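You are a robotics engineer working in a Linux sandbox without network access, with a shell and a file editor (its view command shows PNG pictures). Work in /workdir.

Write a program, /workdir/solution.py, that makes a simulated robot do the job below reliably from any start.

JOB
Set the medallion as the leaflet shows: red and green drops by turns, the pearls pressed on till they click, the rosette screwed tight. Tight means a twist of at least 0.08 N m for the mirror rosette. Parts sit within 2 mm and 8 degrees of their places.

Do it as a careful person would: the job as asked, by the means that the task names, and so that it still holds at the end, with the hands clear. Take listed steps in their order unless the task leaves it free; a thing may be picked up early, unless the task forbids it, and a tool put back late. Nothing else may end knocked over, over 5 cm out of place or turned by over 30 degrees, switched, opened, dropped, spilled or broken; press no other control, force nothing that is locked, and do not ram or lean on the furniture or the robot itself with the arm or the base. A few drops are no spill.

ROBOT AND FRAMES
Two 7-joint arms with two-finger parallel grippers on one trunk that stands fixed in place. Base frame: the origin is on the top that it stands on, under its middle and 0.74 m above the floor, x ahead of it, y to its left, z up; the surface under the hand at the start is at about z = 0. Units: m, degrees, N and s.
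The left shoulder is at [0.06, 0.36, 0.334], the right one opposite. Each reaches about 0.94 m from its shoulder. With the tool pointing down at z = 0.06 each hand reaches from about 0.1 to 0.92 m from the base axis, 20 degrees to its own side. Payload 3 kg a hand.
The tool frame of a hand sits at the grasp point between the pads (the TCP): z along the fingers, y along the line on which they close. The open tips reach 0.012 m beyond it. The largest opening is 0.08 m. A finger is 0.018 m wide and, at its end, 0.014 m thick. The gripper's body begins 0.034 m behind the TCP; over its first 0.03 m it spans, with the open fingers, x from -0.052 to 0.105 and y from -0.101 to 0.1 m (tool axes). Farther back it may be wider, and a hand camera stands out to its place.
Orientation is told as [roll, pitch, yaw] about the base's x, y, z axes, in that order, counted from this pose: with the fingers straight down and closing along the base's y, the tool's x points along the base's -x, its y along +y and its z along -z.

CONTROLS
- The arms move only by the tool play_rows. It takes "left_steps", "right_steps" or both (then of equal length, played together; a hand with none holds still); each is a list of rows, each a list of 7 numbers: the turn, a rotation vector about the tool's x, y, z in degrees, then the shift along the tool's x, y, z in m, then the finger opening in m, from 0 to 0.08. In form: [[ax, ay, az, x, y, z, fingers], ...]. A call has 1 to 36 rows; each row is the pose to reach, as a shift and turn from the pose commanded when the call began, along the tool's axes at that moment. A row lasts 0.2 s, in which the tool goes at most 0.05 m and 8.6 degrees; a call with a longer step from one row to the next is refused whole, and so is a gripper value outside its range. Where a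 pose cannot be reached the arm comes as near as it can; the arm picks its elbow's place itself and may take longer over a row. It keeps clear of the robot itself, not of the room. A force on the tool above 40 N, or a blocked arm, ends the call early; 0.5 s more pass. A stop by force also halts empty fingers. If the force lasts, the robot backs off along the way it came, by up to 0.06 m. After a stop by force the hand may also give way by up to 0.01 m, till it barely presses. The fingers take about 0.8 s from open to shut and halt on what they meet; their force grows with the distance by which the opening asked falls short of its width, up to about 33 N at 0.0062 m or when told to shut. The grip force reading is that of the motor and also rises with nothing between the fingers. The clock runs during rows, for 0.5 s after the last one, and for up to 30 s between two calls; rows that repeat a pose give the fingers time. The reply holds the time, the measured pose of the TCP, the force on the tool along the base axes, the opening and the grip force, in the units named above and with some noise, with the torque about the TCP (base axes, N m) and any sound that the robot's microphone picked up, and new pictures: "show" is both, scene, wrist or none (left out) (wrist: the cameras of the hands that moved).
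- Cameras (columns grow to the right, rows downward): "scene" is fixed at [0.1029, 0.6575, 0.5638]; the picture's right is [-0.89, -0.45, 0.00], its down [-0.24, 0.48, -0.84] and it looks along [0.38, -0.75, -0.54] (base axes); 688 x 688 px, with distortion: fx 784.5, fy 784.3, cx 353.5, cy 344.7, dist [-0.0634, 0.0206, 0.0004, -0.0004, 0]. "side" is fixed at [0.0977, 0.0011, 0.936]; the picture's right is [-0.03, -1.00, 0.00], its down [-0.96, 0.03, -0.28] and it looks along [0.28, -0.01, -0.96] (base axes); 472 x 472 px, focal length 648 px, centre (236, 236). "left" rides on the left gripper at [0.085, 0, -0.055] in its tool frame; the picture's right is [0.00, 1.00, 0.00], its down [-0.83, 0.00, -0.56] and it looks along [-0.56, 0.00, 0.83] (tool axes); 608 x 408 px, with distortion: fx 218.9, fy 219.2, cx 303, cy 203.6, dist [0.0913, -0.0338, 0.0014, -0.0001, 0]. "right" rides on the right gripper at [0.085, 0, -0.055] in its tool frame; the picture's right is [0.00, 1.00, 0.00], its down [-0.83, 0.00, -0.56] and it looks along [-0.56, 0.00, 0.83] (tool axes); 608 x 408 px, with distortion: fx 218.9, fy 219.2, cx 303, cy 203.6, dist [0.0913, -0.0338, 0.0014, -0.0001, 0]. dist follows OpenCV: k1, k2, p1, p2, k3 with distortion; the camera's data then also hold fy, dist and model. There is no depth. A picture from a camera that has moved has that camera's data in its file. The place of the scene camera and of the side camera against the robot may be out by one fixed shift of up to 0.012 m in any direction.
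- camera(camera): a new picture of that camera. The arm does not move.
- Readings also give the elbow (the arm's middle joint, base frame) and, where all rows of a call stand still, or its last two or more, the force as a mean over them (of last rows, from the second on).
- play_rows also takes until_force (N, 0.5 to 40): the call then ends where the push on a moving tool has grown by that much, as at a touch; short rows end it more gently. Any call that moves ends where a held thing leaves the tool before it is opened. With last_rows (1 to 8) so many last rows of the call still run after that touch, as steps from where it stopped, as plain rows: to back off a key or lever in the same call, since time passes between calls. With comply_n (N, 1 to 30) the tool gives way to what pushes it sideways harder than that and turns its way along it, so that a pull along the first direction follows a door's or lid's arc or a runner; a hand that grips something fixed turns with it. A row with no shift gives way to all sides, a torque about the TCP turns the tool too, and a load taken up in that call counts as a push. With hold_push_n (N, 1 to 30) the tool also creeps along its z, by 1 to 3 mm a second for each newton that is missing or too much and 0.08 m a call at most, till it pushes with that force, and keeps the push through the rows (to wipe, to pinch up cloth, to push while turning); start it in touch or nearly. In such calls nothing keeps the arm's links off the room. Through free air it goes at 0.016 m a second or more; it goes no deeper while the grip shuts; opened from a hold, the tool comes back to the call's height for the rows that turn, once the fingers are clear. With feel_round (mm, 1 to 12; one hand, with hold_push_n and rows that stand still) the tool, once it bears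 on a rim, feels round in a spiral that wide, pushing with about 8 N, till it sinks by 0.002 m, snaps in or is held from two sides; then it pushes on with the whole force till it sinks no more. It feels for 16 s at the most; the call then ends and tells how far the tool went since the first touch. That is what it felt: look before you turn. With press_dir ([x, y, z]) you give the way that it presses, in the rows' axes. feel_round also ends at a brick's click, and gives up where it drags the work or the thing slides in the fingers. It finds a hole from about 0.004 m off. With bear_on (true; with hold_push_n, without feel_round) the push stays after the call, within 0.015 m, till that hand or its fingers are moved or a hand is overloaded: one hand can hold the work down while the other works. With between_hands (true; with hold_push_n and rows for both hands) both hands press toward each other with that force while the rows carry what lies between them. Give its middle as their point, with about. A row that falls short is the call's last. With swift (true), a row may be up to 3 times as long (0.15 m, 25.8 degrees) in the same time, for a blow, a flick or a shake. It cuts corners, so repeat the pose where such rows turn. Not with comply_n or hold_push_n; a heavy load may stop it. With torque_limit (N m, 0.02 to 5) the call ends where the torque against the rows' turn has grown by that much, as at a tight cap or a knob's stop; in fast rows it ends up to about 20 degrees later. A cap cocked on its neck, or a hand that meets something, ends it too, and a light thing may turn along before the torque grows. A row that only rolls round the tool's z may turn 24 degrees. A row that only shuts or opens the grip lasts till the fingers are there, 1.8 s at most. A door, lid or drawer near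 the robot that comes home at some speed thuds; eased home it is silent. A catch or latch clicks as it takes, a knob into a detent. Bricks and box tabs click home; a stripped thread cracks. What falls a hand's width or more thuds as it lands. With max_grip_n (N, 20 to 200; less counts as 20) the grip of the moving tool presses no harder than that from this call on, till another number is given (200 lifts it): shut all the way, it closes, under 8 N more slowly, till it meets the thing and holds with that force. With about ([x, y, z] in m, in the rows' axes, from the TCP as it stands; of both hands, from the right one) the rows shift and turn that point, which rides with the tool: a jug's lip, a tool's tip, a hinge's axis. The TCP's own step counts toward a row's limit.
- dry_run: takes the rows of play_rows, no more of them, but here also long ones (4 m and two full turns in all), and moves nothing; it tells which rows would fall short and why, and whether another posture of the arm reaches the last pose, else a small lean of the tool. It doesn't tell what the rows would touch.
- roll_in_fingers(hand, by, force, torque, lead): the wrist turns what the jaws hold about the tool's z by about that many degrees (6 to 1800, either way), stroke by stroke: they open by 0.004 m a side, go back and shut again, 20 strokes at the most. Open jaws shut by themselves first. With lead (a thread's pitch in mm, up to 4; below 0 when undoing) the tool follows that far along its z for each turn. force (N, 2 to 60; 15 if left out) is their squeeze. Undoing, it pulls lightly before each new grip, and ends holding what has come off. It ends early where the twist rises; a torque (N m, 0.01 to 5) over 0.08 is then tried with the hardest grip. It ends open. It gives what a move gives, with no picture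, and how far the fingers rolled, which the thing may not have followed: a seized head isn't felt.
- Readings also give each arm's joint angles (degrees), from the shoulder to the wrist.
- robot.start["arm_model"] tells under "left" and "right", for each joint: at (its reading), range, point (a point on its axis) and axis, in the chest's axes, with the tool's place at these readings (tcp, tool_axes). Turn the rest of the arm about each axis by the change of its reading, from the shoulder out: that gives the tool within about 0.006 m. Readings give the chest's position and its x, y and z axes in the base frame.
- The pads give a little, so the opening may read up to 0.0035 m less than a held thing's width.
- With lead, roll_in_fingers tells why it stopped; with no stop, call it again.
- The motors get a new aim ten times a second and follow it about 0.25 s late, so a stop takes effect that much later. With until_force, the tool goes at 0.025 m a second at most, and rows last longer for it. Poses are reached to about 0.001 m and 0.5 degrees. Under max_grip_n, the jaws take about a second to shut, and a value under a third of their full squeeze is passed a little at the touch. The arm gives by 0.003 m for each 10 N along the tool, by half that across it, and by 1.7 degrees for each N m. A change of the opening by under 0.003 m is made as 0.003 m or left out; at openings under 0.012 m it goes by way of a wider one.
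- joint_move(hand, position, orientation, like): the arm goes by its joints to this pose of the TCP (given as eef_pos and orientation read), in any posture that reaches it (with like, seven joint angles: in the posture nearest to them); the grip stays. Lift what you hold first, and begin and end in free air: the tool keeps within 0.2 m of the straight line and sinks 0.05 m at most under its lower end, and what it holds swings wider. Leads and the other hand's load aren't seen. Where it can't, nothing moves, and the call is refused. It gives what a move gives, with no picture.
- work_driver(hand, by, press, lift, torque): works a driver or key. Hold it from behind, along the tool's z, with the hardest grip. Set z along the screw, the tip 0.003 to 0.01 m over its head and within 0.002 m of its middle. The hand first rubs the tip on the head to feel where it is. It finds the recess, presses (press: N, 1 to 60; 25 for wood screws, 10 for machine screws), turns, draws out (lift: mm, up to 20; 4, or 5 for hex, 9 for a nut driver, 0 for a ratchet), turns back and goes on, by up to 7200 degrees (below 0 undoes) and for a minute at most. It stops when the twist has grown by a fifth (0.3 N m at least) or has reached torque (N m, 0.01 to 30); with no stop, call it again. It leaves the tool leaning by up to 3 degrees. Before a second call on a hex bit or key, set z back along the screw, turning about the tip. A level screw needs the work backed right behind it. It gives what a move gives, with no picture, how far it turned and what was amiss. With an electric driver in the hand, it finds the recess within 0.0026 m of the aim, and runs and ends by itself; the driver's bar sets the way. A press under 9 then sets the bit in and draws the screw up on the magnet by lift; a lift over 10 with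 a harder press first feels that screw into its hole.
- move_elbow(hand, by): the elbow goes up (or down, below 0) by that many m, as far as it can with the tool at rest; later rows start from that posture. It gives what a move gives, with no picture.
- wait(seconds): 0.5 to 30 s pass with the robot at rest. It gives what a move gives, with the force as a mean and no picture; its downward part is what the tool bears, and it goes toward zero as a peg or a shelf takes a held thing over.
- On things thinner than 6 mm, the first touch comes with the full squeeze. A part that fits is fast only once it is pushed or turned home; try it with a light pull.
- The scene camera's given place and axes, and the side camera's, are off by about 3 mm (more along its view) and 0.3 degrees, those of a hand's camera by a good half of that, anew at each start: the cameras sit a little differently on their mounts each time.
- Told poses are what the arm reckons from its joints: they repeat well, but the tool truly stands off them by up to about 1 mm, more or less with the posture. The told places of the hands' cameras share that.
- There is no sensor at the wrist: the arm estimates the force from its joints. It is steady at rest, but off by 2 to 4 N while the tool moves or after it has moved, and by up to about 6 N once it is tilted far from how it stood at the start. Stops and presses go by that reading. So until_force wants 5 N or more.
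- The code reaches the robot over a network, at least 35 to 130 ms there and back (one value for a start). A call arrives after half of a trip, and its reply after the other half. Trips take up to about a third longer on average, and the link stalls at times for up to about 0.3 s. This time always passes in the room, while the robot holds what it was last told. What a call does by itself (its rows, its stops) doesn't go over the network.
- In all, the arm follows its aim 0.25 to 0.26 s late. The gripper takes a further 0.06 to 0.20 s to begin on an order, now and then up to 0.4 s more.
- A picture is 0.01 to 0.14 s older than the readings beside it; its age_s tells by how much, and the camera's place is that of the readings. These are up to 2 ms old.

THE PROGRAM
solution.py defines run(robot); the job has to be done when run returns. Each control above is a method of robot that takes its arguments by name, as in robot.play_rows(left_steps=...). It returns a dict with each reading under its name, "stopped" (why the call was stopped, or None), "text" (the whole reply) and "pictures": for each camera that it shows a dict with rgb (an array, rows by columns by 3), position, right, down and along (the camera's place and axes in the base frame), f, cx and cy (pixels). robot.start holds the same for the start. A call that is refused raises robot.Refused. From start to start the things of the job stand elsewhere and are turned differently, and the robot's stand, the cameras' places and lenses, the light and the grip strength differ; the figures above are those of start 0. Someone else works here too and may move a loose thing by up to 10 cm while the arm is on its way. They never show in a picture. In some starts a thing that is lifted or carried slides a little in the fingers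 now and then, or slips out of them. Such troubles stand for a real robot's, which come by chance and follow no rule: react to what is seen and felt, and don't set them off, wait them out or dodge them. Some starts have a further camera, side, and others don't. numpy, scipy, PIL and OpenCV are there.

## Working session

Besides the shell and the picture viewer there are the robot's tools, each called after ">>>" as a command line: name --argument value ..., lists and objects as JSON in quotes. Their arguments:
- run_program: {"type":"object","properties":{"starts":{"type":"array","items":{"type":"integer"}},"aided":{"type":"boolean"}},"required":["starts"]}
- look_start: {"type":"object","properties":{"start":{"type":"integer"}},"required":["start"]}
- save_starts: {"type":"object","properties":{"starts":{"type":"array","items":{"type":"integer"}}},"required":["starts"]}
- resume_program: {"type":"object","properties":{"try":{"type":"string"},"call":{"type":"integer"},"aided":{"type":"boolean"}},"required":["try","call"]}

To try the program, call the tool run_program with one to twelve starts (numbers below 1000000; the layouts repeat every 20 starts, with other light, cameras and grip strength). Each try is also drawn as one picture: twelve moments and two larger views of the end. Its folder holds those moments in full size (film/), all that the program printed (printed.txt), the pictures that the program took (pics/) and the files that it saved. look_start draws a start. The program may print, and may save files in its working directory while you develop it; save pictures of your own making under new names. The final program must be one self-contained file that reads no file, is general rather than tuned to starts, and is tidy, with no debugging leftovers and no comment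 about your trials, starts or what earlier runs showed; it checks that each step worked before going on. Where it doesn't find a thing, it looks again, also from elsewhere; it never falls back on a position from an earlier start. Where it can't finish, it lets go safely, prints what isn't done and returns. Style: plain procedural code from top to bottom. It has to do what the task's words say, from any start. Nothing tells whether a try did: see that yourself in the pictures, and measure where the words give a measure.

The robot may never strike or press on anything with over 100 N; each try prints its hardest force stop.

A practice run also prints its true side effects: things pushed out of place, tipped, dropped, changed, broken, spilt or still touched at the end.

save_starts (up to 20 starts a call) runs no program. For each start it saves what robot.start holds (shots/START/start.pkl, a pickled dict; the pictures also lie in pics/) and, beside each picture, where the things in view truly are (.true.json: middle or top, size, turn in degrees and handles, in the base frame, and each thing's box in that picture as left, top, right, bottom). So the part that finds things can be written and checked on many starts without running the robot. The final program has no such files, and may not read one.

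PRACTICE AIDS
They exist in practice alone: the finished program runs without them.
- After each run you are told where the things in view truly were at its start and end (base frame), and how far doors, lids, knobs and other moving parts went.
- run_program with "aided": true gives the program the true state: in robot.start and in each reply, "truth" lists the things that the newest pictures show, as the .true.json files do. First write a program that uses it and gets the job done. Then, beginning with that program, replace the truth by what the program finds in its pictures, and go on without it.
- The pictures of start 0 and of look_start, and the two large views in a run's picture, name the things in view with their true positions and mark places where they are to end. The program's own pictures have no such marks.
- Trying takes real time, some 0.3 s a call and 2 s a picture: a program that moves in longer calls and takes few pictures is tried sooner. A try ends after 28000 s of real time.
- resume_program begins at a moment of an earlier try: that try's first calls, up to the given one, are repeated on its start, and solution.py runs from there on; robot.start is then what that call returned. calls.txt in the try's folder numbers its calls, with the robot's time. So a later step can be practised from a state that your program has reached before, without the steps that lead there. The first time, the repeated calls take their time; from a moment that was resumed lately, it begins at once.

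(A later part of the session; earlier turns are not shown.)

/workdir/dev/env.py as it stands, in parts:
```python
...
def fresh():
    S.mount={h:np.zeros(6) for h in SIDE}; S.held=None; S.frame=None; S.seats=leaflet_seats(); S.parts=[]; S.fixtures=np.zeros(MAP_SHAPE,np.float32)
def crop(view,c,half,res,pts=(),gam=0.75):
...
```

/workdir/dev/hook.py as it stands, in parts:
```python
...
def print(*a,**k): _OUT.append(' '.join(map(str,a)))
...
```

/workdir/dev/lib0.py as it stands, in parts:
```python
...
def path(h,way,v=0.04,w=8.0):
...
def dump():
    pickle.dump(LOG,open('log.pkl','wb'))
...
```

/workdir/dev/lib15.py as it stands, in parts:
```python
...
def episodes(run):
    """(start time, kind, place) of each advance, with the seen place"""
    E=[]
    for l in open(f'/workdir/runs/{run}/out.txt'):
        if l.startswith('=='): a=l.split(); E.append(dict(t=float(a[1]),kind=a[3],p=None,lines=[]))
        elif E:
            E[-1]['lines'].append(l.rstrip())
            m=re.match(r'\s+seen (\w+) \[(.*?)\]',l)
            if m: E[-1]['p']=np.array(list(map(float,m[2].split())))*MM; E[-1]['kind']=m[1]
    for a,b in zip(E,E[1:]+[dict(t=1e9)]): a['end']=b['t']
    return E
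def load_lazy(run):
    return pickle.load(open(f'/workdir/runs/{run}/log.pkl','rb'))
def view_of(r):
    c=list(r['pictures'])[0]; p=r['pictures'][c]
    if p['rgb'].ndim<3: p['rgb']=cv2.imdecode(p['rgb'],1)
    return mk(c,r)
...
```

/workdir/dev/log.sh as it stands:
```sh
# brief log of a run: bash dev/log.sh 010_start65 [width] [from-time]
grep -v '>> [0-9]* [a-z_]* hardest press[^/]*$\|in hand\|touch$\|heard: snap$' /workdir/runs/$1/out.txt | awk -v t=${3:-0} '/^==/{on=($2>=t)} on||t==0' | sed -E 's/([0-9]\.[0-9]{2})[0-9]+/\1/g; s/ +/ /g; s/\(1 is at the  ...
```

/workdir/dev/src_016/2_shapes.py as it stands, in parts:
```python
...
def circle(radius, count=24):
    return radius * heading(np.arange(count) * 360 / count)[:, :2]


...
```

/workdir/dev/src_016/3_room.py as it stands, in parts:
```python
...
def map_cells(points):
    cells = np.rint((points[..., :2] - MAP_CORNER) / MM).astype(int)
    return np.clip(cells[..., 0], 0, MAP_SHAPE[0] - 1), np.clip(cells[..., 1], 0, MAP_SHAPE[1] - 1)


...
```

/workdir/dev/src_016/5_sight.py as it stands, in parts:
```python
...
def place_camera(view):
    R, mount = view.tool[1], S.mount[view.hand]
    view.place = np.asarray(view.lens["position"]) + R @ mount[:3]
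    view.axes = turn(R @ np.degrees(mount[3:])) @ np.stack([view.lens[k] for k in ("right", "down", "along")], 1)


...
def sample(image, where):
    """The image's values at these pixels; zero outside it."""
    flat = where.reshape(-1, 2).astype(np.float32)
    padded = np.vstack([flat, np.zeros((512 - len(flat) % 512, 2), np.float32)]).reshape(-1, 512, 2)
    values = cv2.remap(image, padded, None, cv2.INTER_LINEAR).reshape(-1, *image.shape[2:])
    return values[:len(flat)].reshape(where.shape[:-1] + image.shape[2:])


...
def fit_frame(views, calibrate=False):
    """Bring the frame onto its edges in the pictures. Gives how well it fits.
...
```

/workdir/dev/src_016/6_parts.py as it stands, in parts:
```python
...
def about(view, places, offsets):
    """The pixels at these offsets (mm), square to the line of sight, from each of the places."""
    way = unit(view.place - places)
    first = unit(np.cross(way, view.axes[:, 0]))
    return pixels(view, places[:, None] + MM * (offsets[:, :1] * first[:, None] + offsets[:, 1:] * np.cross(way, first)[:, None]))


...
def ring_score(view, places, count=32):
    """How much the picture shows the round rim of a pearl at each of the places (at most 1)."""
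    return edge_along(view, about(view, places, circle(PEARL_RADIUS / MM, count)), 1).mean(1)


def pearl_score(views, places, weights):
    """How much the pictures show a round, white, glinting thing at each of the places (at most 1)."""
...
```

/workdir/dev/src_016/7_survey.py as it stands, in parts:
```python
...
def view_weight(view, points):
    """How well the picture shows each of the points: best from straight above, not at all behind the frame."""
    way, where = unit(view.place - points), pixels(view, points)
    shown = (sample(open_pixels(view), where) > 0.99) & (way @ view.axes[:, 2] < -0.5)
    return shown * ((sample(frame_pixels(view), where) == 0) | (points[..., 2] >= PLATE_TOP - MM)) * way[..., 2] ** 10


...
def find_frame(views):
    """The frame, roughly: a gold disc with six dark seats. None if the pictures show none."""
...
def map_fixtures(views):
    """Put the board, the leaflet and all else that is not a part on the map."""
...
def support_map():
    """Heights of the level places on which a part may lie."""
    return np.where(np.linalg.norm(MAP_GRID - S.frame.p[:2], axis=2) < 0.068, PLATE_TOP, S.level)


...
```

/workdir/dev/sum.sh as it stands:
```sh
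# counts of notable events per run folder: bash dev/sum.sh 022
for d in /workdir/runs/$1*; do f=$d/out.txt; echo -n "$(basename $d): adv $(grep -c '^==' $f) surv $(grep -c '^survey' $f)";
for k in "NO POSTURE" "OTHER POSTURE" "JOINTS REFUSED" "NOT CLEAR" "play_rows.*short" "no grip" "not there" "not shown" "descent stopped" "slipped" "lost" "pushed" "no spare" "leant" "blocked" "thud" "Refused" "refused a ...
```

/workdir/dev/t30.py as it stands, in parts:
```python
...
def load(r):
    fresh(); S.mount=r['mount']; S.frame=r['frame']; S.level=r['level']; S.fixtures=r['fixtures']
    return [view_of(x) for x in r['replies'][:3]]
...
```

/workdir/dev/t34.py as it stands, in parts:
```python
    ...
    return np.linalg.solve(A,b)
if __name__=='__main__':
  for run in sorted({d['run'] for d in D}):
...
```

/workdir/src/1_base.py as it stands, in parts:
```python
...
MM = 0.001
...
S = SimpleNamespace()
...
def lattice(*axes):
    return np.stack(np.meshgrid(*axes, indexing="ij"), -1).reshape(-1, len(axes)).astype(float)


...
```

>>> run_program --starts '[106,110,112,113]'

```text
start 106: the program ran to its end; ended at 1419 s after 954 calls; force stops 0; side effects: none; picture: runs/022_start106/film.png
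truly, at the start (base frame, m): red drop stone middle [0.483, 0.201, 0.012], turned 178.0 degrees; green drop stone middle [0.419, -0.164, 0.017], turned -165.0 degrees; red drop stone middle [0.43, 0.347, 0.007], turned -115.0 degrees; green drop stone middle [0.49, -0.002, 0.007], turned 69.0 degrees; red drop stone middle [0.457, -0.053, 0.017], turned 56.0 degrees; green drop stone middle [0.345, -0.143, 0.017], turned 30.0 degrees; half drilled pearl middle [0.351, 0.224, 0.017], turned -167.0 degrees; half drilled pearl middle [0.409, 0.171, 0.017], turned 142.0 degrees; half drilled pearl middle [0.278, 0.187, 0.017], turned -82.0 degrees; half drilled pearl middle [0.368, -0.07, 0.017], turned 102.0 degrees; half drilled pearl middle [0.239, -0.205, 0.007], turned 7.0 degrees; half drilled pearl middle [0.272, 0.033, 0.017], turned -158.0 degrees; mirror rosette middle [0.486, -0.124, 0.015], turned 134.0 degrees; reel holder middle [0.53, 0.44, 0.023], turned -90.0 degrees; medallion frame middle [0.37, 0.06, 0.026], turned -90.0 degrees; medallion leaflet middle [0.623, 0.058, 0.133], turned -90.0 degrees
truly, at the end (base frame, m): red drop stone middle [0.395, 0.071, 0.041], turned 31.0 degrees; green drop stone middle [0.345, 0.042, 0.041], turned -149.0 degrees; red drop stone middle [0.345, 0.071, 0.041], turned 150.0 degrees; green drop stone middle [0.396, 0.043, 0.041], turned -29.0 degrees; red drop stone middle [0.371, 0.028, 0.041], turned -90.0 degrees; green drop stone middle [0.37, 0.086, 0.041], turned 91.0 degrees; half drilled pearl middle [0.423, 0.057, 0.043], turned -40.0 degrees; half drilled pearl middle [0.344, 0.011, 0.043], turned 95.0 degrees; half drilled pearl middle [0.317, 0.056, 0.043], turned -20.0 degrees; half drilled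 pearl middle [0.343, 0.103, 0.043], turned -151.0 degrees; half drilled pearl middle [0.396, 0.103, 0.043], turned 2.0 degrees; half drilled pearl middle [0.397, 0.011, 0.043], turned -99.0 degrees; mirror rosette middle [0.37, 0.057, 0.046], turned -86.0 degrees; pink kurti middle [0.374, -0.473, 0.032], its own corners (two of the hem, then the upper outer ends) [[0.37, -0.394, 0.001], [0.378, -0.466, 0.001], [0.276, -0.522, 0.001], [0.451, -0.418, 0.001]], the middle of its top edge [0.352, -0.557, 0.005], 20% lying open; pearl thread middle [0.408, 0.513, 0.005]; reel holder middle [0.53, 0.44, 0.023], turned -90.0 degrees
END 1418.7 []

start 110: the program ran to its end; ended at 1220 s after 825 calls; force stops 0; side effects: none; picture: runs/022_start110/film.png
truly, at the start (base frame, m): red drop stone middle [0.433, 0.062, 0.017], turned -109.0 degrees; green drop stone middle [0.328, -0.331, 0.007], turned -117.0 degrees; red drop stone middle [0.264, 0.152, 0.017], turned -9.0 degrees; green drop stone middle [0.356, -0.139, 0.017], turned 162.0 degrees; red drop stone middle [0.466, -0.172, 0.017], turned -77.0 degrees; green drop stone middle [0.345, -0.243, 0.017], turned 30.0 degrees; half drilled pearl middle [0.353, 0.179, 0.017], turned 164.0 degrees; half drilled pearl middle [0.36, 0.057, 0.017], turned -169.0 degrees; half drilled pearl middle [0.266, 0.219, 0.007], turned 143.0 degrees; half drilled pearl middle [0.355, -0.175, 0.017], turned 90.0 degrees; half drilled pearl middle [0.237, -0.22, 0.017], turned 7.0 degrees; half drilled pearl middle [0.256, -0.126, 0.017], turned -154.0 degrees; mirror rosette middle [0.423, -0.17, 0.022], turned 90.0 degrees; medallion leaflet middle [0.598, -0.019, 0.133], turned -91.0 degrees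; medallion frame middle [0.37, -0.04, 0.026], turned -90.0 degrees; blue setting board middle [0.355, -0.04, 0.009], turned -90.0 degrees
truly, at the end (base frame, m): red drop stone middle [0.37, -0.067, 0.041], turned -90.0 degrees; green drop stone middle [0.345, -0.052, 0.041], turned -149.0 degrees; red drop stone middle [0.345, -0.024, 0.041], turned 150.0 degrees; green drop stone middle [0.37, -0.009, 0.041], turned 91.0 degrees; red drop stone middle [0.395, -0.023, 0.041], turned 31.0 degrees; green drop stone middle [0.395, -0.052, 0.041], turned -31.0 degrees; half drilled pearl middle [0.344, -0.084, 0.043], turned 120.0 degrees; half drilled pearl middle [0.343, 0.008, 0.043], turned -138.0 degrees; half drilled pearl middle [0.317, -0.039, 0.043], turned -137.0 degrees; half drilled pearl middle [0.396, 0.008, 0.043], turned 35.0 degrees; half drilled pearl middle [0.423, -0.038, 0.043], turned 32.0 degrees; half drilled pearl middle [0.397, -0.084, 0.043], turned -97.0 degrees; mirror rosette middle [0.37, -0.038, 0.046], turned 105.0 degrees; pink kurti middle [0.374, -0.573, 0.032], its own corners (two of the hem, then the upper outer ends) [[0.37, -0.494, 0.001], [0.378, -0.566, 0.001], [0.276, -0.622, 0.001], [0.451, -0.518, 0.001]], the middle of its top edge [0.351, -0.657, 0.005], 20% lying open; pearl thread middle [0.408, 0.413, 0.005]; reel holder middle [0.53, 0.34, 0.023], turned -90.0 degrees
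END 1220.0 []

start 112: the program ran to its end; ended at 1277 s after 901 calls; force stops 0; side effects: none; picture: runs/022_start112/film.png
truly, at the start (base frame, m): red drop stone middle [0.453, 0.165, 0.017], turned 145.0 degrees; green drop stone middle [0.334, -0.336, 0.007], turned -176.0 degrees; red drop stone middle [0.291, 0.128, 0.017], turned 141.0 degrees; green drop stone middle [0.447, 0.087, 0.017], turned 18.0 degrees; red drop stone middle [0.471, -0.055, 0.017], turned -167.0 degrees; green drop stone middle [0.47, -0.22, 0.017], turned 93.0 degrees; half drilled pearl middle [0.35, 0.155, 0.017], turned 90.0 degrees; half drilled pearl middle [0.352, 0.09, 0.017], turned 90.0 degrees; half drilled pearl middle [0.201, 0.199, 0.007], turned 77.0 degrees; half drilled pearl middle [0.343, -0.148, 0.017], turned 135.0 degrees; half drilled pearl middle [0.268, -0.288, 0.007], turned -20.0 degrees; half drilled pearl middle [0.247, -0.099, 0.017], turned 165.0 degrees; mirror rosette middle [0.416, -0.156, 0.022], turned -104.0 degrees; medallion leaflet middle [0.61, -0.082, 0.133], turned -87.0 degrees; reel holder middle [0.53, 0.34, 0.023], turned -90.0 degrees; medallion frame middle [0.37, -0.04, 0.026], turned -90.0 degrees
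truly, at the end (base frame, m): red drop stone middle [0.395, -0.027, 0.041], turned 30.0 degrees; green drop stone middle [0.395, -0.056, 0.041], turned -30.0 degrees; red drop stone middle [0.37, -0.07, 0.041], turned -90.0 degrees; green drop stone middle [0.345, -0.056, 0.041], turned -150.0 degrees; red drop stone middle [0.345, -0.027, 0.041], turned 150.0 degrees; green drop stone middle [0.37, -0.012, 0.041], turned 90.0 degrees; half drilled pearl middle [0.343, -0.087, 0.043], turned 62.0 degrees; half drilled pearl middle [0.343, 0.004, 0.043], turned 118.0 degrees; half drilled pearl middle [0.423, -0.042, 0.043], turned -152.0 degrees; half drilled pearl middle [0.396, 0.004, 0.043], turned 120.0 degrees; half drilled pearl middle [0.396, -0.087, 0.043], turned 13.0 degrees; half drilled pearl middle [0.317, -0.041, 0.043], turned 114.0 degrees; mirror rosette middle [0.37, -0.041, 0.046], turned -85.0 degrees; pink kurti middle [0.374, -0.573, 0.032], its own corners (two of the hem, then the upper outer ends) [[0.37, -0.494, 0.001], [0.378, -0.566, 0.001], [0.276, -0.622, 0.001], [0.451, -0.518, 0.001]], the middle of its top edge [0.351, -0.657, 0.005], 20% lying open; teal end bead middle [0.335, 0.511, 0.01], turned 90.0 degrees; pearl thread middle [0.408, 0.413, 0.005]
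END 1276.5 []

start 113: the program ran to its end; ended at 1466 s after 1001 calls; force stops 1, the hardest at 40 N; side effects: none; picture: runs/022_start113/film.png
truly, at the start (base frame, m): red drop stone middle [0.503, 0.124, 0.007], turned 105.0 degrees; green drop stone middle [0.296, 0.082, 0.017], turned 1.0 degrees; red drop stone middle [0.273, 0.194, 0.017], turned -121.0 degrees; green drop stone middle [0.484, 0.038, 0.007], turned 62.0 degrees; red drop stone middle [0.436, -0.219, 0.017], turned -49.0 degrees; green drop stone middle [0.396, -0.144, 0.017], turned 51.0 degrees; half drilled pearl middle [0.35, 0.155, 0.017], turned 90.0 degrees; half drilled pearl middle [0.423, 0.094, 0.017], turned 53.0 degrees; half drilled pearl middle [0.262, 0.112, 0.017], turned 81.0 degrees; half drilled pearl middle [0.385, -0.188, 0.017], turned -60.0 degrees; half drilled pearl middle [0.268, -0.302, 0.007], turned 14.0 degrees; half drilled pearl middle [0.219, -0.075, 0.007], turned -75.0 degrees; mirror rosette middle [0.457, -0.165, 0.022], turned 162.0 degrees; medallion leaflet middle [0.631, -0.026, 0.133], turned -90.0 degrees; medallion frame middle [0.37, -0.04, 0.026], turned -90.0 degrees; blue setting board middle [0.355, -0.04, 0.009], turned -90.0 degrees
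truly, at the end (base frame, m): red drop stone middle [0.393, -0.024, 0.041], turned 29.0 degrees; green drop stone middle [0.368, -0.009, 0.041], turned 89.0 degrees; red drop stone middle [0.368, -0.067, 0.041], turned -90.0 degrees; green drop stone middle [0.343, -0.053, 0.041], turned -150.0 degrees; red drop stone middle [0.343, -0.024, 0.041], turned 151.0 degrees; green drop stone middle [0.393, -0.053, 0.041], turned -30.0 degrees; half drilled pearl middle [0.342, 0.008, 0.043], turned 110.0 degrees; half drilled pearl middle [0.395, 0.007, 0.043], turned 12.0 degrees; half drilled pearl middle [0.315, -0.038, 0.043], turned 151.0 degrees; half drilled pearl middle [0.341, -0.084, 0.043], turned -103.0 degrees; half drilled pearl middle [0.394, -0.084, 0.043], turned 57.0 degrees; half drilled pearl middle [0.421, -0.039, 0.043], turned -75.0 degrees; mirror rosette middle [0.368, -0.038, 0.046], turned 177.0 degrees; pink kurti middle [0.375, -0.573, 0.032], its own corners (two of the hem, then the upper outer ends) [[0.37, -0.494, 0.001], [0.378, -0.566, 0.001], [0.276, -0.622, 0.001], [0.451, -0.518, 0.001]], the middle of its top edge [0.352, -0.657, 0.005], 20% lying open; teal end bead middle [0.335, 0.511, 0.01], turned 90.0 degrees; pearl thread middle [0.408, 0.413, 0.005]
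      >> 1 joint_move the left wrist leant on something, up to 29 N / stopped (left hand): the arm was blocked (hand on something outside); the commanded pose is now the measured one
      >> 2 play_rows the left wrist leant on something, up to 5 N
END 1465.6 []
```

```bash
cd /workdir; bash dev/sum.sh 022; head -5 runs/022_start113/out.txt | cut -c1-250; cat > dev/t41.py <<'EOF'
exec(open('/workdir/dev/lib15.py').read())
import sys
for run in sys.argv[1:]:
    L=load_lazy(run); print(run)
    for t,n,kw,r in L[:4]:
        print(' ',n,{k:np.round(v,2).tolist() for k,v in kw.items() if k in('position','orientation','like')},r['t'],'L',r['left_eef_pos'],r['left_orientation'],r['left_joint angles'],r['left_force'],'R',r['right_eef_pos'])
EOF
python dev/t41.py 022_start113 022_start112 | cut -c1-420
```

```text
022_start106: adv 22 surv 3 | OTHER POSTURE 2 | JOINTS REFUSED 8 | NOT CLEAR 7 | not there 2 | lost 1 | pushed 2 | thud 1
022_start110: adv 18 surv 2 | JOINTS REFUSED 5 | NOT CLEAR 22 | play_rows.*short 5 | not there 1 | pushed 1
022_start112: adv 19 surv 1 | JOINTS REFUSED 7 | NOT CLEAR 5 | play_rows.*short 1 | pushed 2
022_start113: adv 27 surv 3 | OTHER POSTURE 3 | JOINTS REFUSED 4 | NOT CLEAR 8 | not there 6 | pushed 1 | leant 2 | blocked 1
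      >> 1 joint_move the left wrist leant on something, up to 29 N / stopped (left hand): the arm was blocked (hand on something outside); the commanded pose is now the measured one
    OTHER POSTURE [-23.  -25.7   0.  159.7  -0.   46.  -83. ] [19.1, -33.4, 6.5, 147.9, 3.6, 65.0, 16.2]
      >> 2 play_rows the left wrist leant on something, up to 5 N
survey [ 0.4 -0.   0. ] [('red', [272.0, 194.0, 16.0], 0, 1.0), ('red', [436.0, -220.0, 16.0], 0, 1.0), ('green', [396.0, -145.0, 16.0], 0, 1.0), ('green', [296.0, 83.0, 16.0], 0, 1.0), ('green', [481.0, 38.0, 7.0], 23, 1.0), ('rosette', [457.0, -166
== 94.3 right red [272.3 193.9  16.5]
022_start113
  start {} 0.0 L [0.3735, 0.1704, 0.3618] [0.0, 0.0, 0.0] [23.1, -34.1, 7.1, 146.7, 4.3, 67.2, 27.4] [0.0, 0.0, 0.0] R [0.4876, -0.2789, 0.2872]
  joint_move {'position': [0.39, 0.5, 0.24], 'orientation': [0.0, 0.0, -60.0], 'like': [-22.98, -25.74, 0.0, 159.73, -0.0, 46.02, -82.98]} 1.5 L [0.3907, 0.1974, 0.3512] [0.3, -0.4, -6.9] [19.1, -33.4, 6.5, 147.9, 3.6, 65.0, 16.2] [-1.5, 0.6, -1.4] R [0.4877, -0.2787, 0.2872]
  play_rows {} 4.0 L [0.3891, 0.5001, 0.2394] [0.0, 0.0, -59.8] [9.2, -30.4, -34.5, 159.1, -22.3, 49.0, -66.1] [-1.2, 0.7, -1.2] R [0.4876, -0.2788, 0.2872]
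  joint_move {'position': [0.37, -0.33, 0.17], 'orientation': [0.0, 14.0, 90.0], 'like': [8.78, -21.4, 0.62, 169.2, -23.1, 36.78, -61.52]} 6.5 L [0.3892, 0.5, 0.2396] [0.0, 0.0, -59.7] [9.2, -30.4, -34.4, 159.1, -22.3, 49.0, -66.0] [-1.1, 0.6, -1.2] R [0.3699, -0.3312, 0.1665]
022_start112
  start {} 0.0 L [0.5841, 0.2553, 0.3007] [0.0, 0.0, 0.0] [4.7, -0.4, 6.6, 123.8, 0.0, 56.6, 11.3] [0.0, 0.0, 0.0] R [0.5212, -0.1953, 0.2679]
  joint_move {'position': [0.39, 0.5, 0.24], 'orientation': [0.0, 0.0, -60.0], 'like': [-23.0, -25.69, 0.0, 159.76, -0.0, 45.93, -82.99]} 3.0 L [0.3897, 0.5001, 0.2398] [0.2, -0.1, -59.8] [-21.8, -25.9, -1.4, 159.9, -0.7, 45.7, -82.4] [0.1, -3.2, -0.5] R [0.5212, -0.1952, 0.2679]
  play_rows {} 4.0 L [0.39, 0.4999, 0.2397] [-0.3, 0.2, -60.3] [-21.7, -25.6, -1.3, 159.6, -1.0, 46.3, -82.5] [0.2, -3.7, -0.7] R [0.5212, -0.1953, 0.2679]
  joint_move {'position': [0.37, -0.33, 0.17], 'orientation': [0.0, 14.0, 90.0], 'like': [8.79, -21.3, 0.62, 169.21, -23.14, 36.68, -61.43]} 6.7 L [0.3899, 0.4999, 0.2398] [-0.3, 0.2, -60.3] [-21.7, -25.6, -1.3, 159.6, -1.0, 46.3, -82.5] [0.2, -3.7, -0.6] R [0.3704, -0.331, 0.1662]
```

View /workdir/runs/022_start113/film.png

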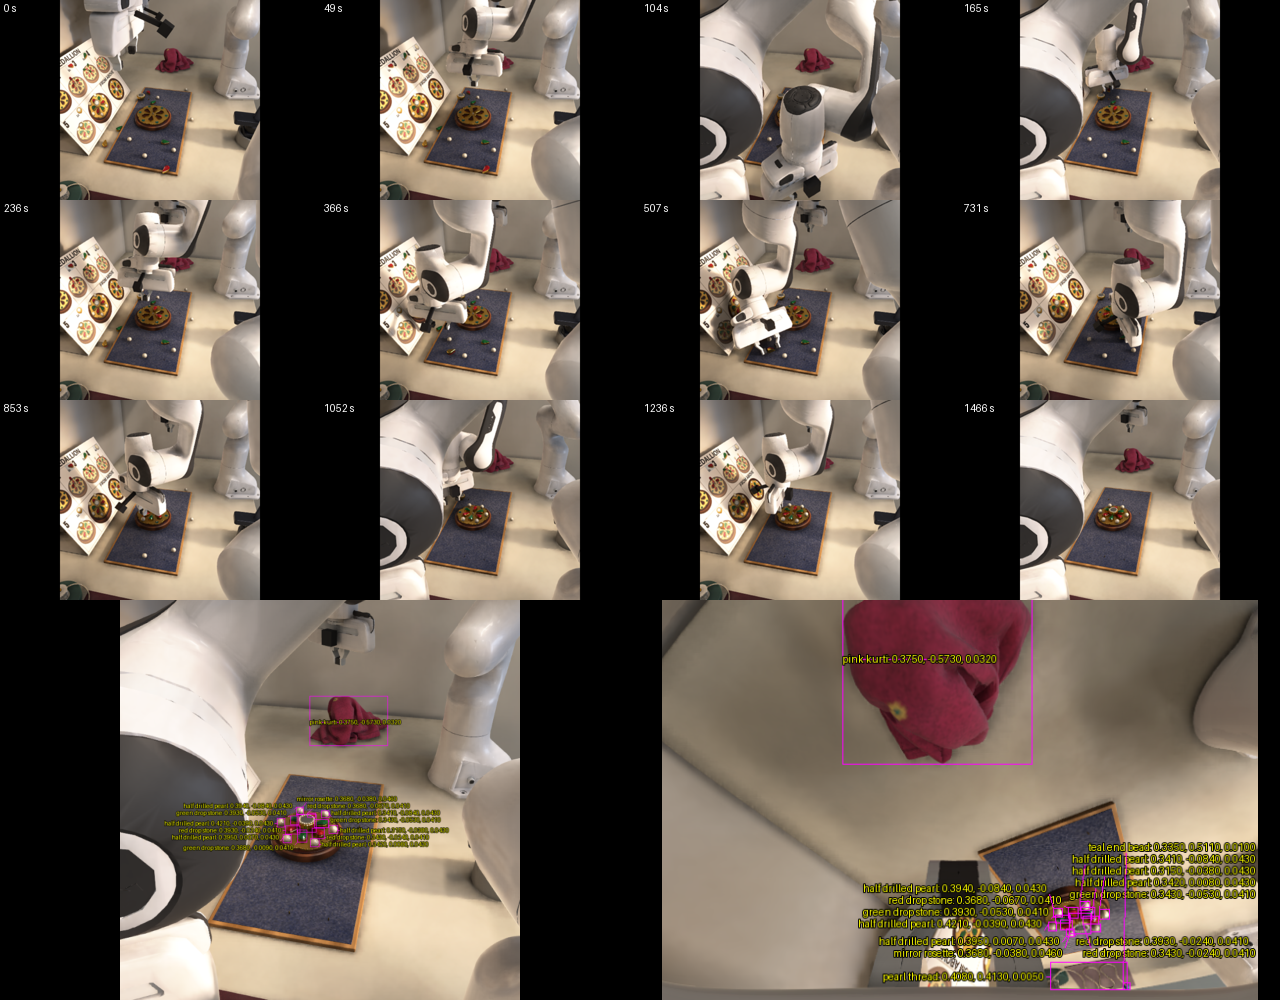

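```bash
cd /workdir; python - <<'EOF'
import pickle,numpy as np
for s in range(20):
    r=pickle.load(open(f'/workdir/shots/{s}/start.pkl','rb'))
    print(s,r['left_eef_pos'],r['right_eef_pos'],r['chest position'])
EOF
```

```text
0 [0.5502, 0.1621, 0.2693] [0.3665, -0.1857, 0.3343] [-0.0, 0.0001, 0.334]
1 [0.5293, 0.1924, 0.2849] [0.5212, -0.2623, 0.3194] [-0.0001, 0.0, 0.334]
2 [0.3765, 0.1637, 0.3438] [0.5207, -0.2467, 0.3028] [0.0002, 0.0001, 0.3338]
3 [0.3713, 0.1752, 0.3562] [0.5309, -0.2209, 0.2964] [-0.0, -0.0001, 0.3339]
4 [0.3783, 0.161, 0.343] [0.3841, -0.1459, 0.3432] [0.0, 0.0, 0.3341]
5 [0.5765, 0.293, 0.2863] [0.3781, -0.1592, 0.3296] [-0.0001, -0.0, 0.3341]
6 [0.4966, 0.3053, 0.3083] [0.5424, -0.1098, 0.2685] [0.0001, -0.0001, 0.3341]
7 [0.523, 0.1997, 0.2616] [0.4997, -0.1882, 0.2848] [-0.0001, 0.0002, 0.3338]
8 [0.6186, 0.2433, 0.2772] [0.3715, -0.1761, 0.3485] [0.0, 0.0, 0.334]
9 [0.5388, 0.1542, 0.2921] [0.3984, -0.2768, 0.3358] [0.0001, -0.0001, 0.3341]
10 [0.3927, 0.12, 0.3294] [0.5345, -0.3299, 0.3267] [-0.0001, 0.0, 0.334]
11 [0.5027, 0.2349, 0.2622] [0.3776, -0.1595, 0.3338] [0.0001, 0.0002, 0.334]
12 [0.5512, 0.1965, 0.2817] [0.6193, -0.2932, 0.256] [-0.0001, -0.0001, 0.3341]
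13 [0.5305, 0.169, 0.2656] [0.583, -0.2818, 0.2969] [-0.0001, -0.0002, 0.3339]
14 [0.4388, 0.2069, 0.3286] [0.3964, -0.1067, 0.3334] [-0.0001, 0.0, 0.3341]
15 [0.6176, 0.136, 0.2937] [0.5949, -0.2979, 0.2907] [-0.0, 0.0001, 0.3341]
16 [0.492, 0.1786, 0.2895] [0.3795, -0.1576, 0.3326] [0.0, -0.0001, 0.3342]
17 [0.3629, 0.192, 0.3418] [0.5118, -0.2273, 0.2824] [-0.0001, 0.0001, 0.334]
18 [0.5596, 0.1548, 0.2533] [0.5664, -0.3782, 0.3184] [-0.0001, 0.0001, 0.334]
19 [0.3859, 0.1402, 0.3436] [0.3681, -0.182, 0.3512] [-0.0, -0.0001, 0.3341]
```

```bash
cd /workdir && grep -n -B12 -A12 "thud" runs/022_start106/out.txt | sed -E 's/([0-9]\.[0-9]{2})[0-9]+/\1/g; s/ +/ /g' | cut -c1-250; grep -h "OTHER POS" runs/022_*/out.txt | sed -E 's/ +/ /g'
```

```text
131- home? pearl 120 [0.1 0.1 0.2] 0.82
132-== 631.0 left pearl [271. 34. 16.]
133- not there
134-survey [0.4 0.1 0. ] [('rosette', [488.0, -125.0, 13.0], 59, 1.0), ('pearl', [351.0, 223.0, 16.0], 0, 0.98), ('pearl', [300.0, -12.0, 16.0], 0, 0.94), ('pearl', [277.0, 186.0, 16.0], 0, 0.91), ('pearl', [238.0, -204.0, 6.0], 0, 0.28), ('pearl', [
135-== 671.2 right pearl [350.5 223. 16. ]
136- JOINTS REFUSED 0 [274.4 275.1 112. ] [ 71.3 36.9 0. 98.9 0. 44.1 -33.7] [51.9, 16.5, -0.8, 128.7, -11.7, 46.2, -29.9]
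137- JOINTS REFUSED 0 [274.4 275.1 152. ] [ 71.3 33. 0. 98.9 0. 48.1 -33.7] [51.7, 13.2, -0.3, 128.5, -11.2, 49.6, -30.5]
138- hole 3 1.79 -3.16 71.94 0.95 0.95
139- seen pearl [350.6 222.5 15.5] tilt 0.0 yaw -2.06e-11 0
140- plan True 0.0 [350.6 222.5 23.5] [ 0. 0. 110.] 0.02
141- grip [-0.6 0.1 -0.1] width 0.01 0.01
142- in hand [ 0.2 -0. 8. ] moved [-0.4 -0. -0.1] [0. 0. 0.] 0.77
143: >> 520 joint_move heard: thud / stopped (right hand): the held thing left the tool; the commanded pose is now the measured one
144- OTHER POSTURE [ 47.9 14.3 0. 137.3 0. 28.3 -71.9] [62.1, 33.8, 1.5, 104.1, -1.0, 42.1, -45.7]
145- lost
146-== 714.4 right pearl [395.6 11. 40. ]
147- not there
148-survey [0.4 0.1 0. ] [('rosette', [486.0, -125.0, 10.0], 72, 1.0), ('pearl', [300.0, -12.0, 16.0], 0, 0.95), ('pearl', [277.0, 186.0, 16.0], 0, 0.92), ('pearl', [361.0, 250.0, 16.0], 0, 0.86), ('pearl', [234.0, -204.0, 6.0], 0, 0.31), ('pearl', [
149-== 754.2 left pearl [299.5 -12.5 16. ]
150- hole 3 1.89 -2.95 33.32 0.86 0.90
151- seen pearl [300.4 -12.9 15.6] tilt 0.0 yaw -6.07e-12 0
152- plan True 0.03 [300.4 -12.9 23.6] [ 0. 0. -115.] 0.02
153- grip [-0.1 -0.4 0.8] width 0.01 0.01
154- in hand [1.3 0.1 7.4] moved [1.2 0.1 0.2] [-0. 0. 0.] 0.77
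155- in hand [1.5 0. 7.5] moved [ 0.1 -0.1 0.1] [-0. 0. 0.] 0.72
 OTHER POSTURE [ 45.5 1.2 -0. 156.3 -0.1 22.9 11.9] [25.1, 1.3, 20.2, 156.1, -1.1, 23.1, 12.7]
 OTHER POSTURE [ 47.9 14.3 0. 137.3 0. 28.3 -71.9] [62.1, 33.8, 1.5, 104.1, -1.0, 42.1, -45.7]
 OTHER POSTURE [-23. -25.7 0. 159.7 -0. 46. -83. ] [19.1, -33.4, 6.5, 147.9, 3.6, 65.0, 16.2]
 OTHER POSTURE [ 39. 1.9 0.3 161.5 41. 2.2 -136.4] [24.1, 1.8, 14.6, 162.0, 37.2, 1.7, -133.4]
 OTHER POSTURE [ 50.8 0.4 0. 158.9 0. 20.7 -159.3] [37.4, 0.4, 13.3, 159.0, -0.5, 20.4, -158.6]
```

```bash
cd /workdir && grep "^==\|^survey\|not there" runs/022_start113/out.txt | sed -E 's/\.0([],])/\1/g; s/ +/ /g' | cut -c1-420 | tr '\n' ';' | sed 's/;survey/\nsurvey/g; s/== //g'; echo; grep -h "play_rows.*short" runs/022_*/out.txt | sed -E 's/ +/ /g; s/out of reach, approached as far as the arm can//' | cut -c1-200
```

```text
survey [ 0.4 -0. 0. ] [('red', [272, 194, 16], 0, 1.0), ('red', [436, -220, 16], 0, 1.0), ('green', [396, -145, 16], 0, 1.0), ('green', [296, 83, 16], 0, 1.0), ('green', [481, 38, 7], 23, 1.0), ('rosette', [457, -166, 21], 0, 1.0), ('rosette', [514, 128, 12], 0, 1.0), ('pearl', [385, -188, 16], 0, 0.98), ('pearl', [349, 156, 16], 0, 0.98), ('pearl', [261, 112, 16], 0, 0.91), ('pearl', [423, 94, 16], 0, 0.9), ('pearl';94.3 right red [272.3 193.9 16.5];138.4 right red [ 436.5 -219.7 16.2]
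survey [ 0.4 -0. 0. ] [('green', [296, 82, 17], 0, 1.0), ('green', [396, -145, 16], 0, 1.0), ('green', [482, 36, 6], 0, 1.0), ('rosette', [458, -166, 22], 0, 1.0), ('red', [504, 123, 6], 177, 1.0), ('red', [312, -32, 22], 119, 1.0), ('pearl', [385, -188, 16], 0, 0.97), ('pearl', [423, 94, 16], 0, 0.96), ('pearl', [349, 156, 16], 0, 0.96), ('pearl', [261, 112, 16], 0, 0.87), ('pearl', [268, -302, 6], 0, 0.55), ('pearl;217.9 left red [504. 123.1 6. ];282.2 left red [402.1 143.2 19.6];321.2 left red [401.8 144.2 18.3];360.3 left red [402.6 143.9 18.7];400.1 left red [402.3 143.5 18.8];441.7 left red [401.6 143.1 19.3];481.0 left red [402.4 143.7 17.4];523.1 left red [402. 143.7 19.3];573.2 left green [296. 81.9 16.7];614.6 left green [ 396.1 -145.1 16. ];660.0 left green [482.3 36.3 6. ];710.3 left green [306.3 59.8 16.9];755.2 left pearl [ 385. -188. 16.];805.9 left pearl [422.5 94. 16. ];857.4 left pearl [349. 155.5 16. ];905.7 left pearl [ 268. -302. 6.];989.5 right pearl [260.5 112. 16. ];1042.6 right pearl [ 475. -162.5 16. ]; not there;1060.7 left pearl [502. 292. 6.]; not there;1070.9 left pearl [481. 296.5 6. ]; not there;1079.6 left pearl [ 506.5 -107. 6. ]; not there;1092.8 left pearl [482.5 389.5 6. ]; not there;1109.1 left pearl [508. 157. 6.]; not there
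survey [ 0.4 -0. 0. ] [('rosette', [458, -166, 21], 0, 1.0), ('pearl', [501, 292, 6], 0, 0.11), ('pearl', [213, -74, 6], 0, 0.1), ('pearl', [487, 297, 6], 0, 0.07), ('pearl', [508, -188, 6], 0, 0.04)];1175.1 left pearl [212.5 -74. 6. ];1253.7 left rosette [ 457.8 -165.7 21.1];
 >> 358 play_rows left hand : row 2 (row 2: the arm would meet the other arm; short by 0.004 m and 0.0 degrees)
 >> 359 play_rows left hand : row 1 (row 1: the arm would meet the other arm; short by 0.038 m and 0.0 degrees)
 >> 360 play_rows left hand : row 3 (row 3: the arm would meet the other arm; short by 0.011 m and 0.0 degrees)
 >> 373 play_rows left hand : row 1 (row 1: the arm would meet the other arm; short by 0.03 m and 0.0 degrees)
 >> 384 play_rows left hand : row 1 (row 1: the arm would meet the other arm; short by 0.019 m and 0.0 degrees)
 >> 327 play_rows left hand : row 1 (row 1: the arm would meet the other arm; short by 0.019 m and 0.0 degrees) / head pan, tilt: [-6.9, 61.8]
```

```bash
cd /workdir && bash dev/log.sh 022_start113 170 217 | awk '/^== 573/{exit}1' | grep -v "NOT CLEAR\|grip \["
```

```text
== 217.9 left red [504. 123.1 6. ]
 seen red [503.2 123.5 5.3] tilt 178.51 yaw 105.93 207.73
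 costs None 7.90
 plan False 7.9 [499.6 121.6 13.1] [ 0. -12. 25.] 0.03
 down [ 0.1 -0.8 1.2] [404.6 139.7 26.6] [-0.1, 45.1, -60.2] tilt 121.43
== 282.2 left red [402.1 143.2 19.6]
 seen red [397.6 147.5 15.2] tilt 173.44 yaw 29.38 173.96
 costs None 6.97
 plan False 6.98 [395.6 151. 23. ] [ 0. -12. -60.] 0.03
 down [-0.2 0.2 -0.3] [404.3 139.1 26.6] [0, 45.3, -59.8] tilt 116.47
== 321.2 left red [401.8 144.2 18.3]
 seen red [397.3 148. 15.5] tilt 177.45 yaw 39.12 213.86
 costs None 7.17
 plan False 7.18 [394.6 151.1 23.3] [ 0. -12. -50.] 0.03
 down [ 0.6 -0.1 0.3] [404.4 140.2 26.9] [0.3, 44.8, -59.7] tilt 120.75
== 360.3 left red [402.6 143.9 18.7]
 seen red [397.4 148.8 16.2] tilt 153.29 yaw 34.36 129.99
 costs None 6.14
 plan False 6.14 [394.9 151.7 24. ] [ -0. -12. -55.] 0.03
 down [ 0.4 -0.5 0.4] [403.2 139.9 26.2] [-0.1, 45, -59.9] tilt 97.13
== 400.1 left red [402.3 143.5 18.8]
 seen red [397.2 147.7 15.3] tilt 179.07 yaw 40.56 216.89
 costs None 7.11
 plan False 7.12 [400.3 143.9 24.3] [ 0. 45. -50.] 0.03
 down [-0.4 -0.9 0.7] [399.4 151.3 26.2] [0.1, -25.1, -75] tilt 109.27
== 441.7 left red [401.6 143.1 19.3]
 seen red [396.9 144.8 15. ] tilt 88.32 yaw 23.93 199.61
 costs None 6.28
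 plan False 6.28 [396.6 144.6 25.4] [ 0. 12. -155.] 0.02
 OTHER POSTURE [ 39. 1.9 0.3 161.5 41. 2.2 -136.4] [24.1, 1.8, 14.6, 162, 37.2, 1.7, -133.4]
 down [ 0.4 -0.3 -1.2] [401.9 147.4 28.9] [15, -0.2, -135] tilt 75.00
== 481.0 left red [402.4 143.7 17.4]
 seen red [402.4 140.5 15.6] tilt 93.76 yaw 45.01 159.47
 costs None 5.12
 plan False 5.12 [403.5 139.3 24.8] [ 0. 45. -45.] 0.03
 down [ 0. -0.3 -0.9] [400. 151.9 25.7] [0, -25, -75] tilt 24.07
== 523.1 left red [402. 143.7 19.3]
 seen red [401.1 147. 16.4] tilt 0.0 yaw 35.93 208.44
 plan True 0.31 [405.6 150.3 27.4] [ 0. 0. -144.1] 0.02
 frame 0.86 [-1.2 -0.1 0.3] -0.17
 lowered [[0.4, 0.4, 0], [-0.8, 0.1, -0.4], [0.7, 0.2, 0.1]] [ 0.1 0.4 -0.3] height 0.3 [-0.1, 0.8, 0]
 frame 0.81 [369.7 -40.1 34.2] -0.20
 home? red 30 [-0.5 -0.4 -0.1] 0.8
 frame 0.79 [369.8 -40.3 34. ] -0.11
 home? red -90 [-0.4 -0. 0. ] 0.77
 home? red 30 [-0.4 -0.2 0. ] 0.79
 home? red 150 [-0.1 -0.1 0.5] 0.67
```

```bash
cd /workdir && cat > dev/t42.py <<'EOF'
exec(open('/workdir/dev/lib15.py').read())
import sys
run=sys.argv[1]; P=np.array(eval(sys.argv[2]))*MM
L=load_lazy(run); fresh()
V=[(r['t'],view_of(r)) for t,n,kw,r in L[1:] if r.get('pictures')]
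cal=[v for t,v in V[:18] if v.place[2]<0.16]
S.frame=find_frame([v for t,v in V[:5]]) 
fit_frame(cal[:4],True); fit_frame(cal[4:8],True)
for t,v in V: place_camera(v)
W=[(t,v) for t,v in V if v.opening<0.002 and v.place[2]>0.18]
tiles=[]
for t,v in W:
    w=view_weight(v,P[None])[0]**0.4
    if w>0.25:
        pl=P+lattice(*[np.arange(-3,3.1,1)]*2,[0])*MM
        sc=pearl_score([v],pl,np.ones((1,len(pl)))); k=sc.argmax()
        light=np.log(v.rgb.mean(2)+6); inside=about(v,pl[k:k+1],np.vstack([circle(1.2, 3), circle(3.2, 8), circle(5.3, 13)])); sh_=sample(light,inside)
        gl=sh_.max()-sample(light,about(v,pl[k:k+1],circle(7.4,24))).max()
        print(round(t),v.hand,(v.place*1e3).round(),'w %.2f sc %.2f ring %.2f glint %.2f white %.2f bright %.2f'%(w,sc[k],ring_score(v,pl,24).max(),gl,sample(v.colour['white'],inside).mean(),sh_.mean()-np.percentile(light,80)))
        tiles.append(crop(v,P,0.03,0.0003,gam=1))
while len(tiles)%6: tiles.append(tiles[0]*0)
cv2.imwrite('v/a.png',np.vstack([np.hstack(tiles[i:i+6]) for i in range(0,len(tiles),6)])[...,::-1])
EOF
python dev/t42.py 022_start113 "[219,-75,6]"
```

```text
12 right [ 269. -170.  238.] w 0.68 sc 0.12 ring 0.24 glint 0.11 white 0.30 bright 0.00
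14 right [ 370. -140.  239.] w 0.45 sc 0.09 ring 0.34 glint 0.05 white 0.28 bright -0.29
15 right [369. -10. 239.] w 0.45 sc 0.05 ring 0.47 glint 0.02 white 0.23 bright -0.26
49 left [369.   8. 239.] w 0.42 sc 0.13 ring 0.39 glint 0.11 white 0.24 bright -0.18
196 right [ 310. -240.  198.] w 0.26 sc 0.12 ring 0.39 glint 0.10 white 0.26 bright -0.14
200 right [ 269. -101.  199.] w 0.85 sc 0.02 ring 0.16 glint 0.03 white 0.30 bright -0.23
202 right [391. -49. 198.] w 0.30 sc 0.04 ring 0.44 glint 0.01 white 0.19 bright -0.34
216 left [269.  97. 199.] w 0.29 sc 0.06 ring 0.19 glint 0.08 white 0.30 bright -0.19
1136 left [280.  38. 219.] w 0.54 sc 0.12 ring 0.35 glint 0.12 white 0.30 bright -0.11
1151 right [ 281. -200.  219.] w 0.49 sc 0.10 ring 0.32 glint 0.07 white 0.30 bright -0.16
1154 right [280. -40. 219.] w 0.81 sc 0.16 ring 0.51 glint 0.09 white 0.29 bright -0.15
1157 right [420. -50. 219.] w 0.28 sc 0.11 ring 0.50 glint 0.06 white 0.18 bright -0.38
```

View /workdir/v/a.png

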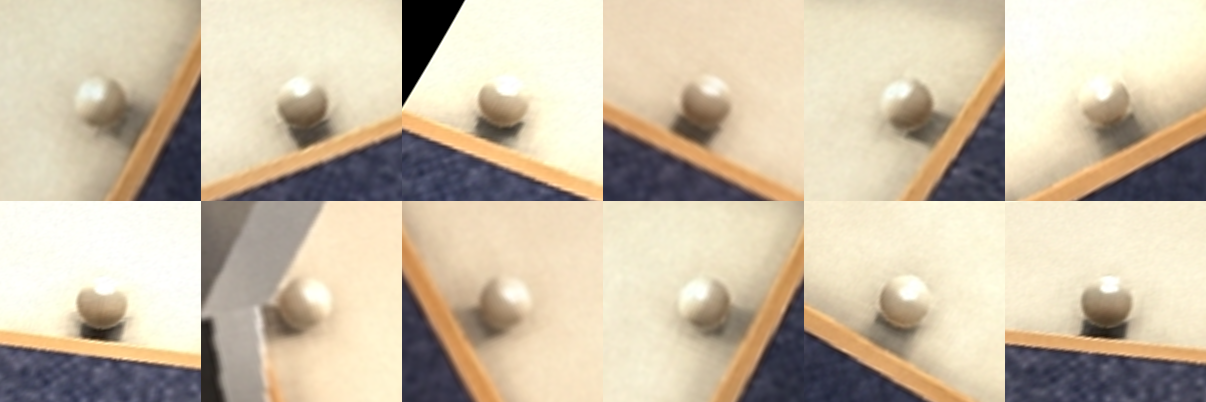

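```bash
cd /workdir && sed -n '/^def about/,/^def ring_score/p' src/6_parts.py | head -30; cat > dev/t43.py <<'EOF'
exec(open('/workdir/dev/lib15.py').read())
import json,sys
def truth(start):
    T={}
    for f in glob.glob(f'/workdir/shots/{start%20}/pics/*.true.json'):
        d=json.load(open(f)); d=d['things'] if isinstance(d,dict) else d
        for t in d:
            c=t.get('centre') or t.get('middle') or t.get('top')
            if c and any(k in t['name'] for k in('drop','drilled','rosette')): T[tuple(c)]=t['name']
    return T
def first_survey(run):
    L=load_lazy(run); fresh()
    t1=float([l for l in open(f'/workdir/runs/{run}/out.txt') if l.startswith('==')][0].split()[1])
    V=[view_of(r) for t,n,kw,r in L[1:] if r.get('pictures') and r['t']<=t1]
    W=[v for v in V if v.opening<0.002][:10]; C=[v for v in V if v.opening>0.02]
    S.frame=find_frame(W[:len(W)//2]) or find_frame(W)
    fit_frame(C[:4],True); fit_frame(C[4:8],True)
    for v in W: place_camera(v)
    map_fixtures(W); return W
def features(views, places, weights):
    totals = np.zeros((8, len(places)),np.float32)
    for view, weight in zip(views, weights):
        near = weight > 0
        light = np.log(view.rgb.mean(2) + 6)
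        inside = about(view, places[near], np.vstack([circle(1.2, 3), circle(3.2, 8), circle(5.3, 13)]))
        shine = sample(light, inside)
        glint = shine.max(1) - sample(light, about(view, places[near], circle(7.4, 24))).max(1)
        limb=np.sort(sample(light, about(view, places[near], circle(6.4, 24))),1)
        white = sample(view.colour["white"], inside).mean(1)
        bright = shine.mean(1) - np.percentile(light, 80)
        totals[:, near] += weight[near] * np.array([ring_score(view, places[near], 24), np.minimum(glint, 0.3), white, bright]+[np.minimum(shine.max(1)-limb[:,k],0.3) for k in (12,16,19,21)])
    return totals / (np.sum(weights, 0) + 0.05)
if __name__=='__main__':
  D={}
  for d in sorted(glob.glob('/workdir/runs/01[2-79]_*')+glob.glob('/workdir/runs/022_*')):
    run=os.path.basename(d)
    try: views=first_survey(run)
    except Exception as e: print(run,'skip',repr(e)[:60]); continue
    support = support_map()
    places = lattice(np.arange(0.1, 0.66, 1.5 * MM), np.arange(-0.5, 0.5, 1.5 * MM), [0])
    places[:, 2] = support[map_cells(places)] + 6 * MM
    places = places[np.maximum(S.leaflet, S.clutter)[map_cells(places)] == 0]
    weights = np.array([view_weight(view, places) ** 0.4 for view in views])
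    F=features(views, places, weights * (weights > 0.25)); keep=(F[0]>-0.05)&(F[4]>0.02)&(F[2]>-0.2)
    D[run]=(places[keep].astype(np.float32),F[:,keep],truth(int(run.split('start')[1])))
  pickle.dump(D,open('/workdir/dev/pf.pkl','wb')); print(len(D))
EOF
time python dev/t43.py
```

```text
def about(view, places, offsets):
    """The pixels at these offsets (mm), square to the line of sight, from each of the places."""
    way = unit(view.place - places)
    first = unit(np.cross(way, view.axes[:, 0]))
    return pixels(view, places[:, None] + MM * (offsets[:, :1] * first[:, None] + offsets[:, 1:] * np.cross(way, first)[:, None]))


def edge_along(view, curves, axis):
    """How much (-1 to 1) the picture's edges run along these curves of pixels."""
    if not hasattr(view, "grain"):
        across, down = [cv2.Sobel(view.rgb, -1, *order) / 8 for order in ((1, 0), (0, 1))]
        xx, xy, yy = (across * across).mean(2), (across * down).mean(2), (down * down).mean(2)
        floor = (0.008 * cv2.GaussianBlur(view.rgb.mean(2), (0, 0), 3) + 0.3) ** 2
        view.grain = np.dstack([xx - yy, 2 * xy]) / (xx + yy + floor)[..., None] * open_pixels(view)[..., None]
    tx, ty = np.moveaxis(unit(np.gradient(curves, axis=axis)), -1, 0)
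    grain = sample(view.grain, curves)
    return grain[..., 0] * (ty * ty - tx * tx) - grain[..., 1] * 2 * tx * ty


def ring_score(view, places, count=32):
013_start94 skip FileNotFoundError(2, 'No such file or directory')
014_start94 skip FileNotFoundError(2, 'No such file or directory')
015_start94 skip FileNotFoundError(2, 'No such file or directory')
18
real	2m1.169s
user	2m4.515s
sys	0m4.881s
```

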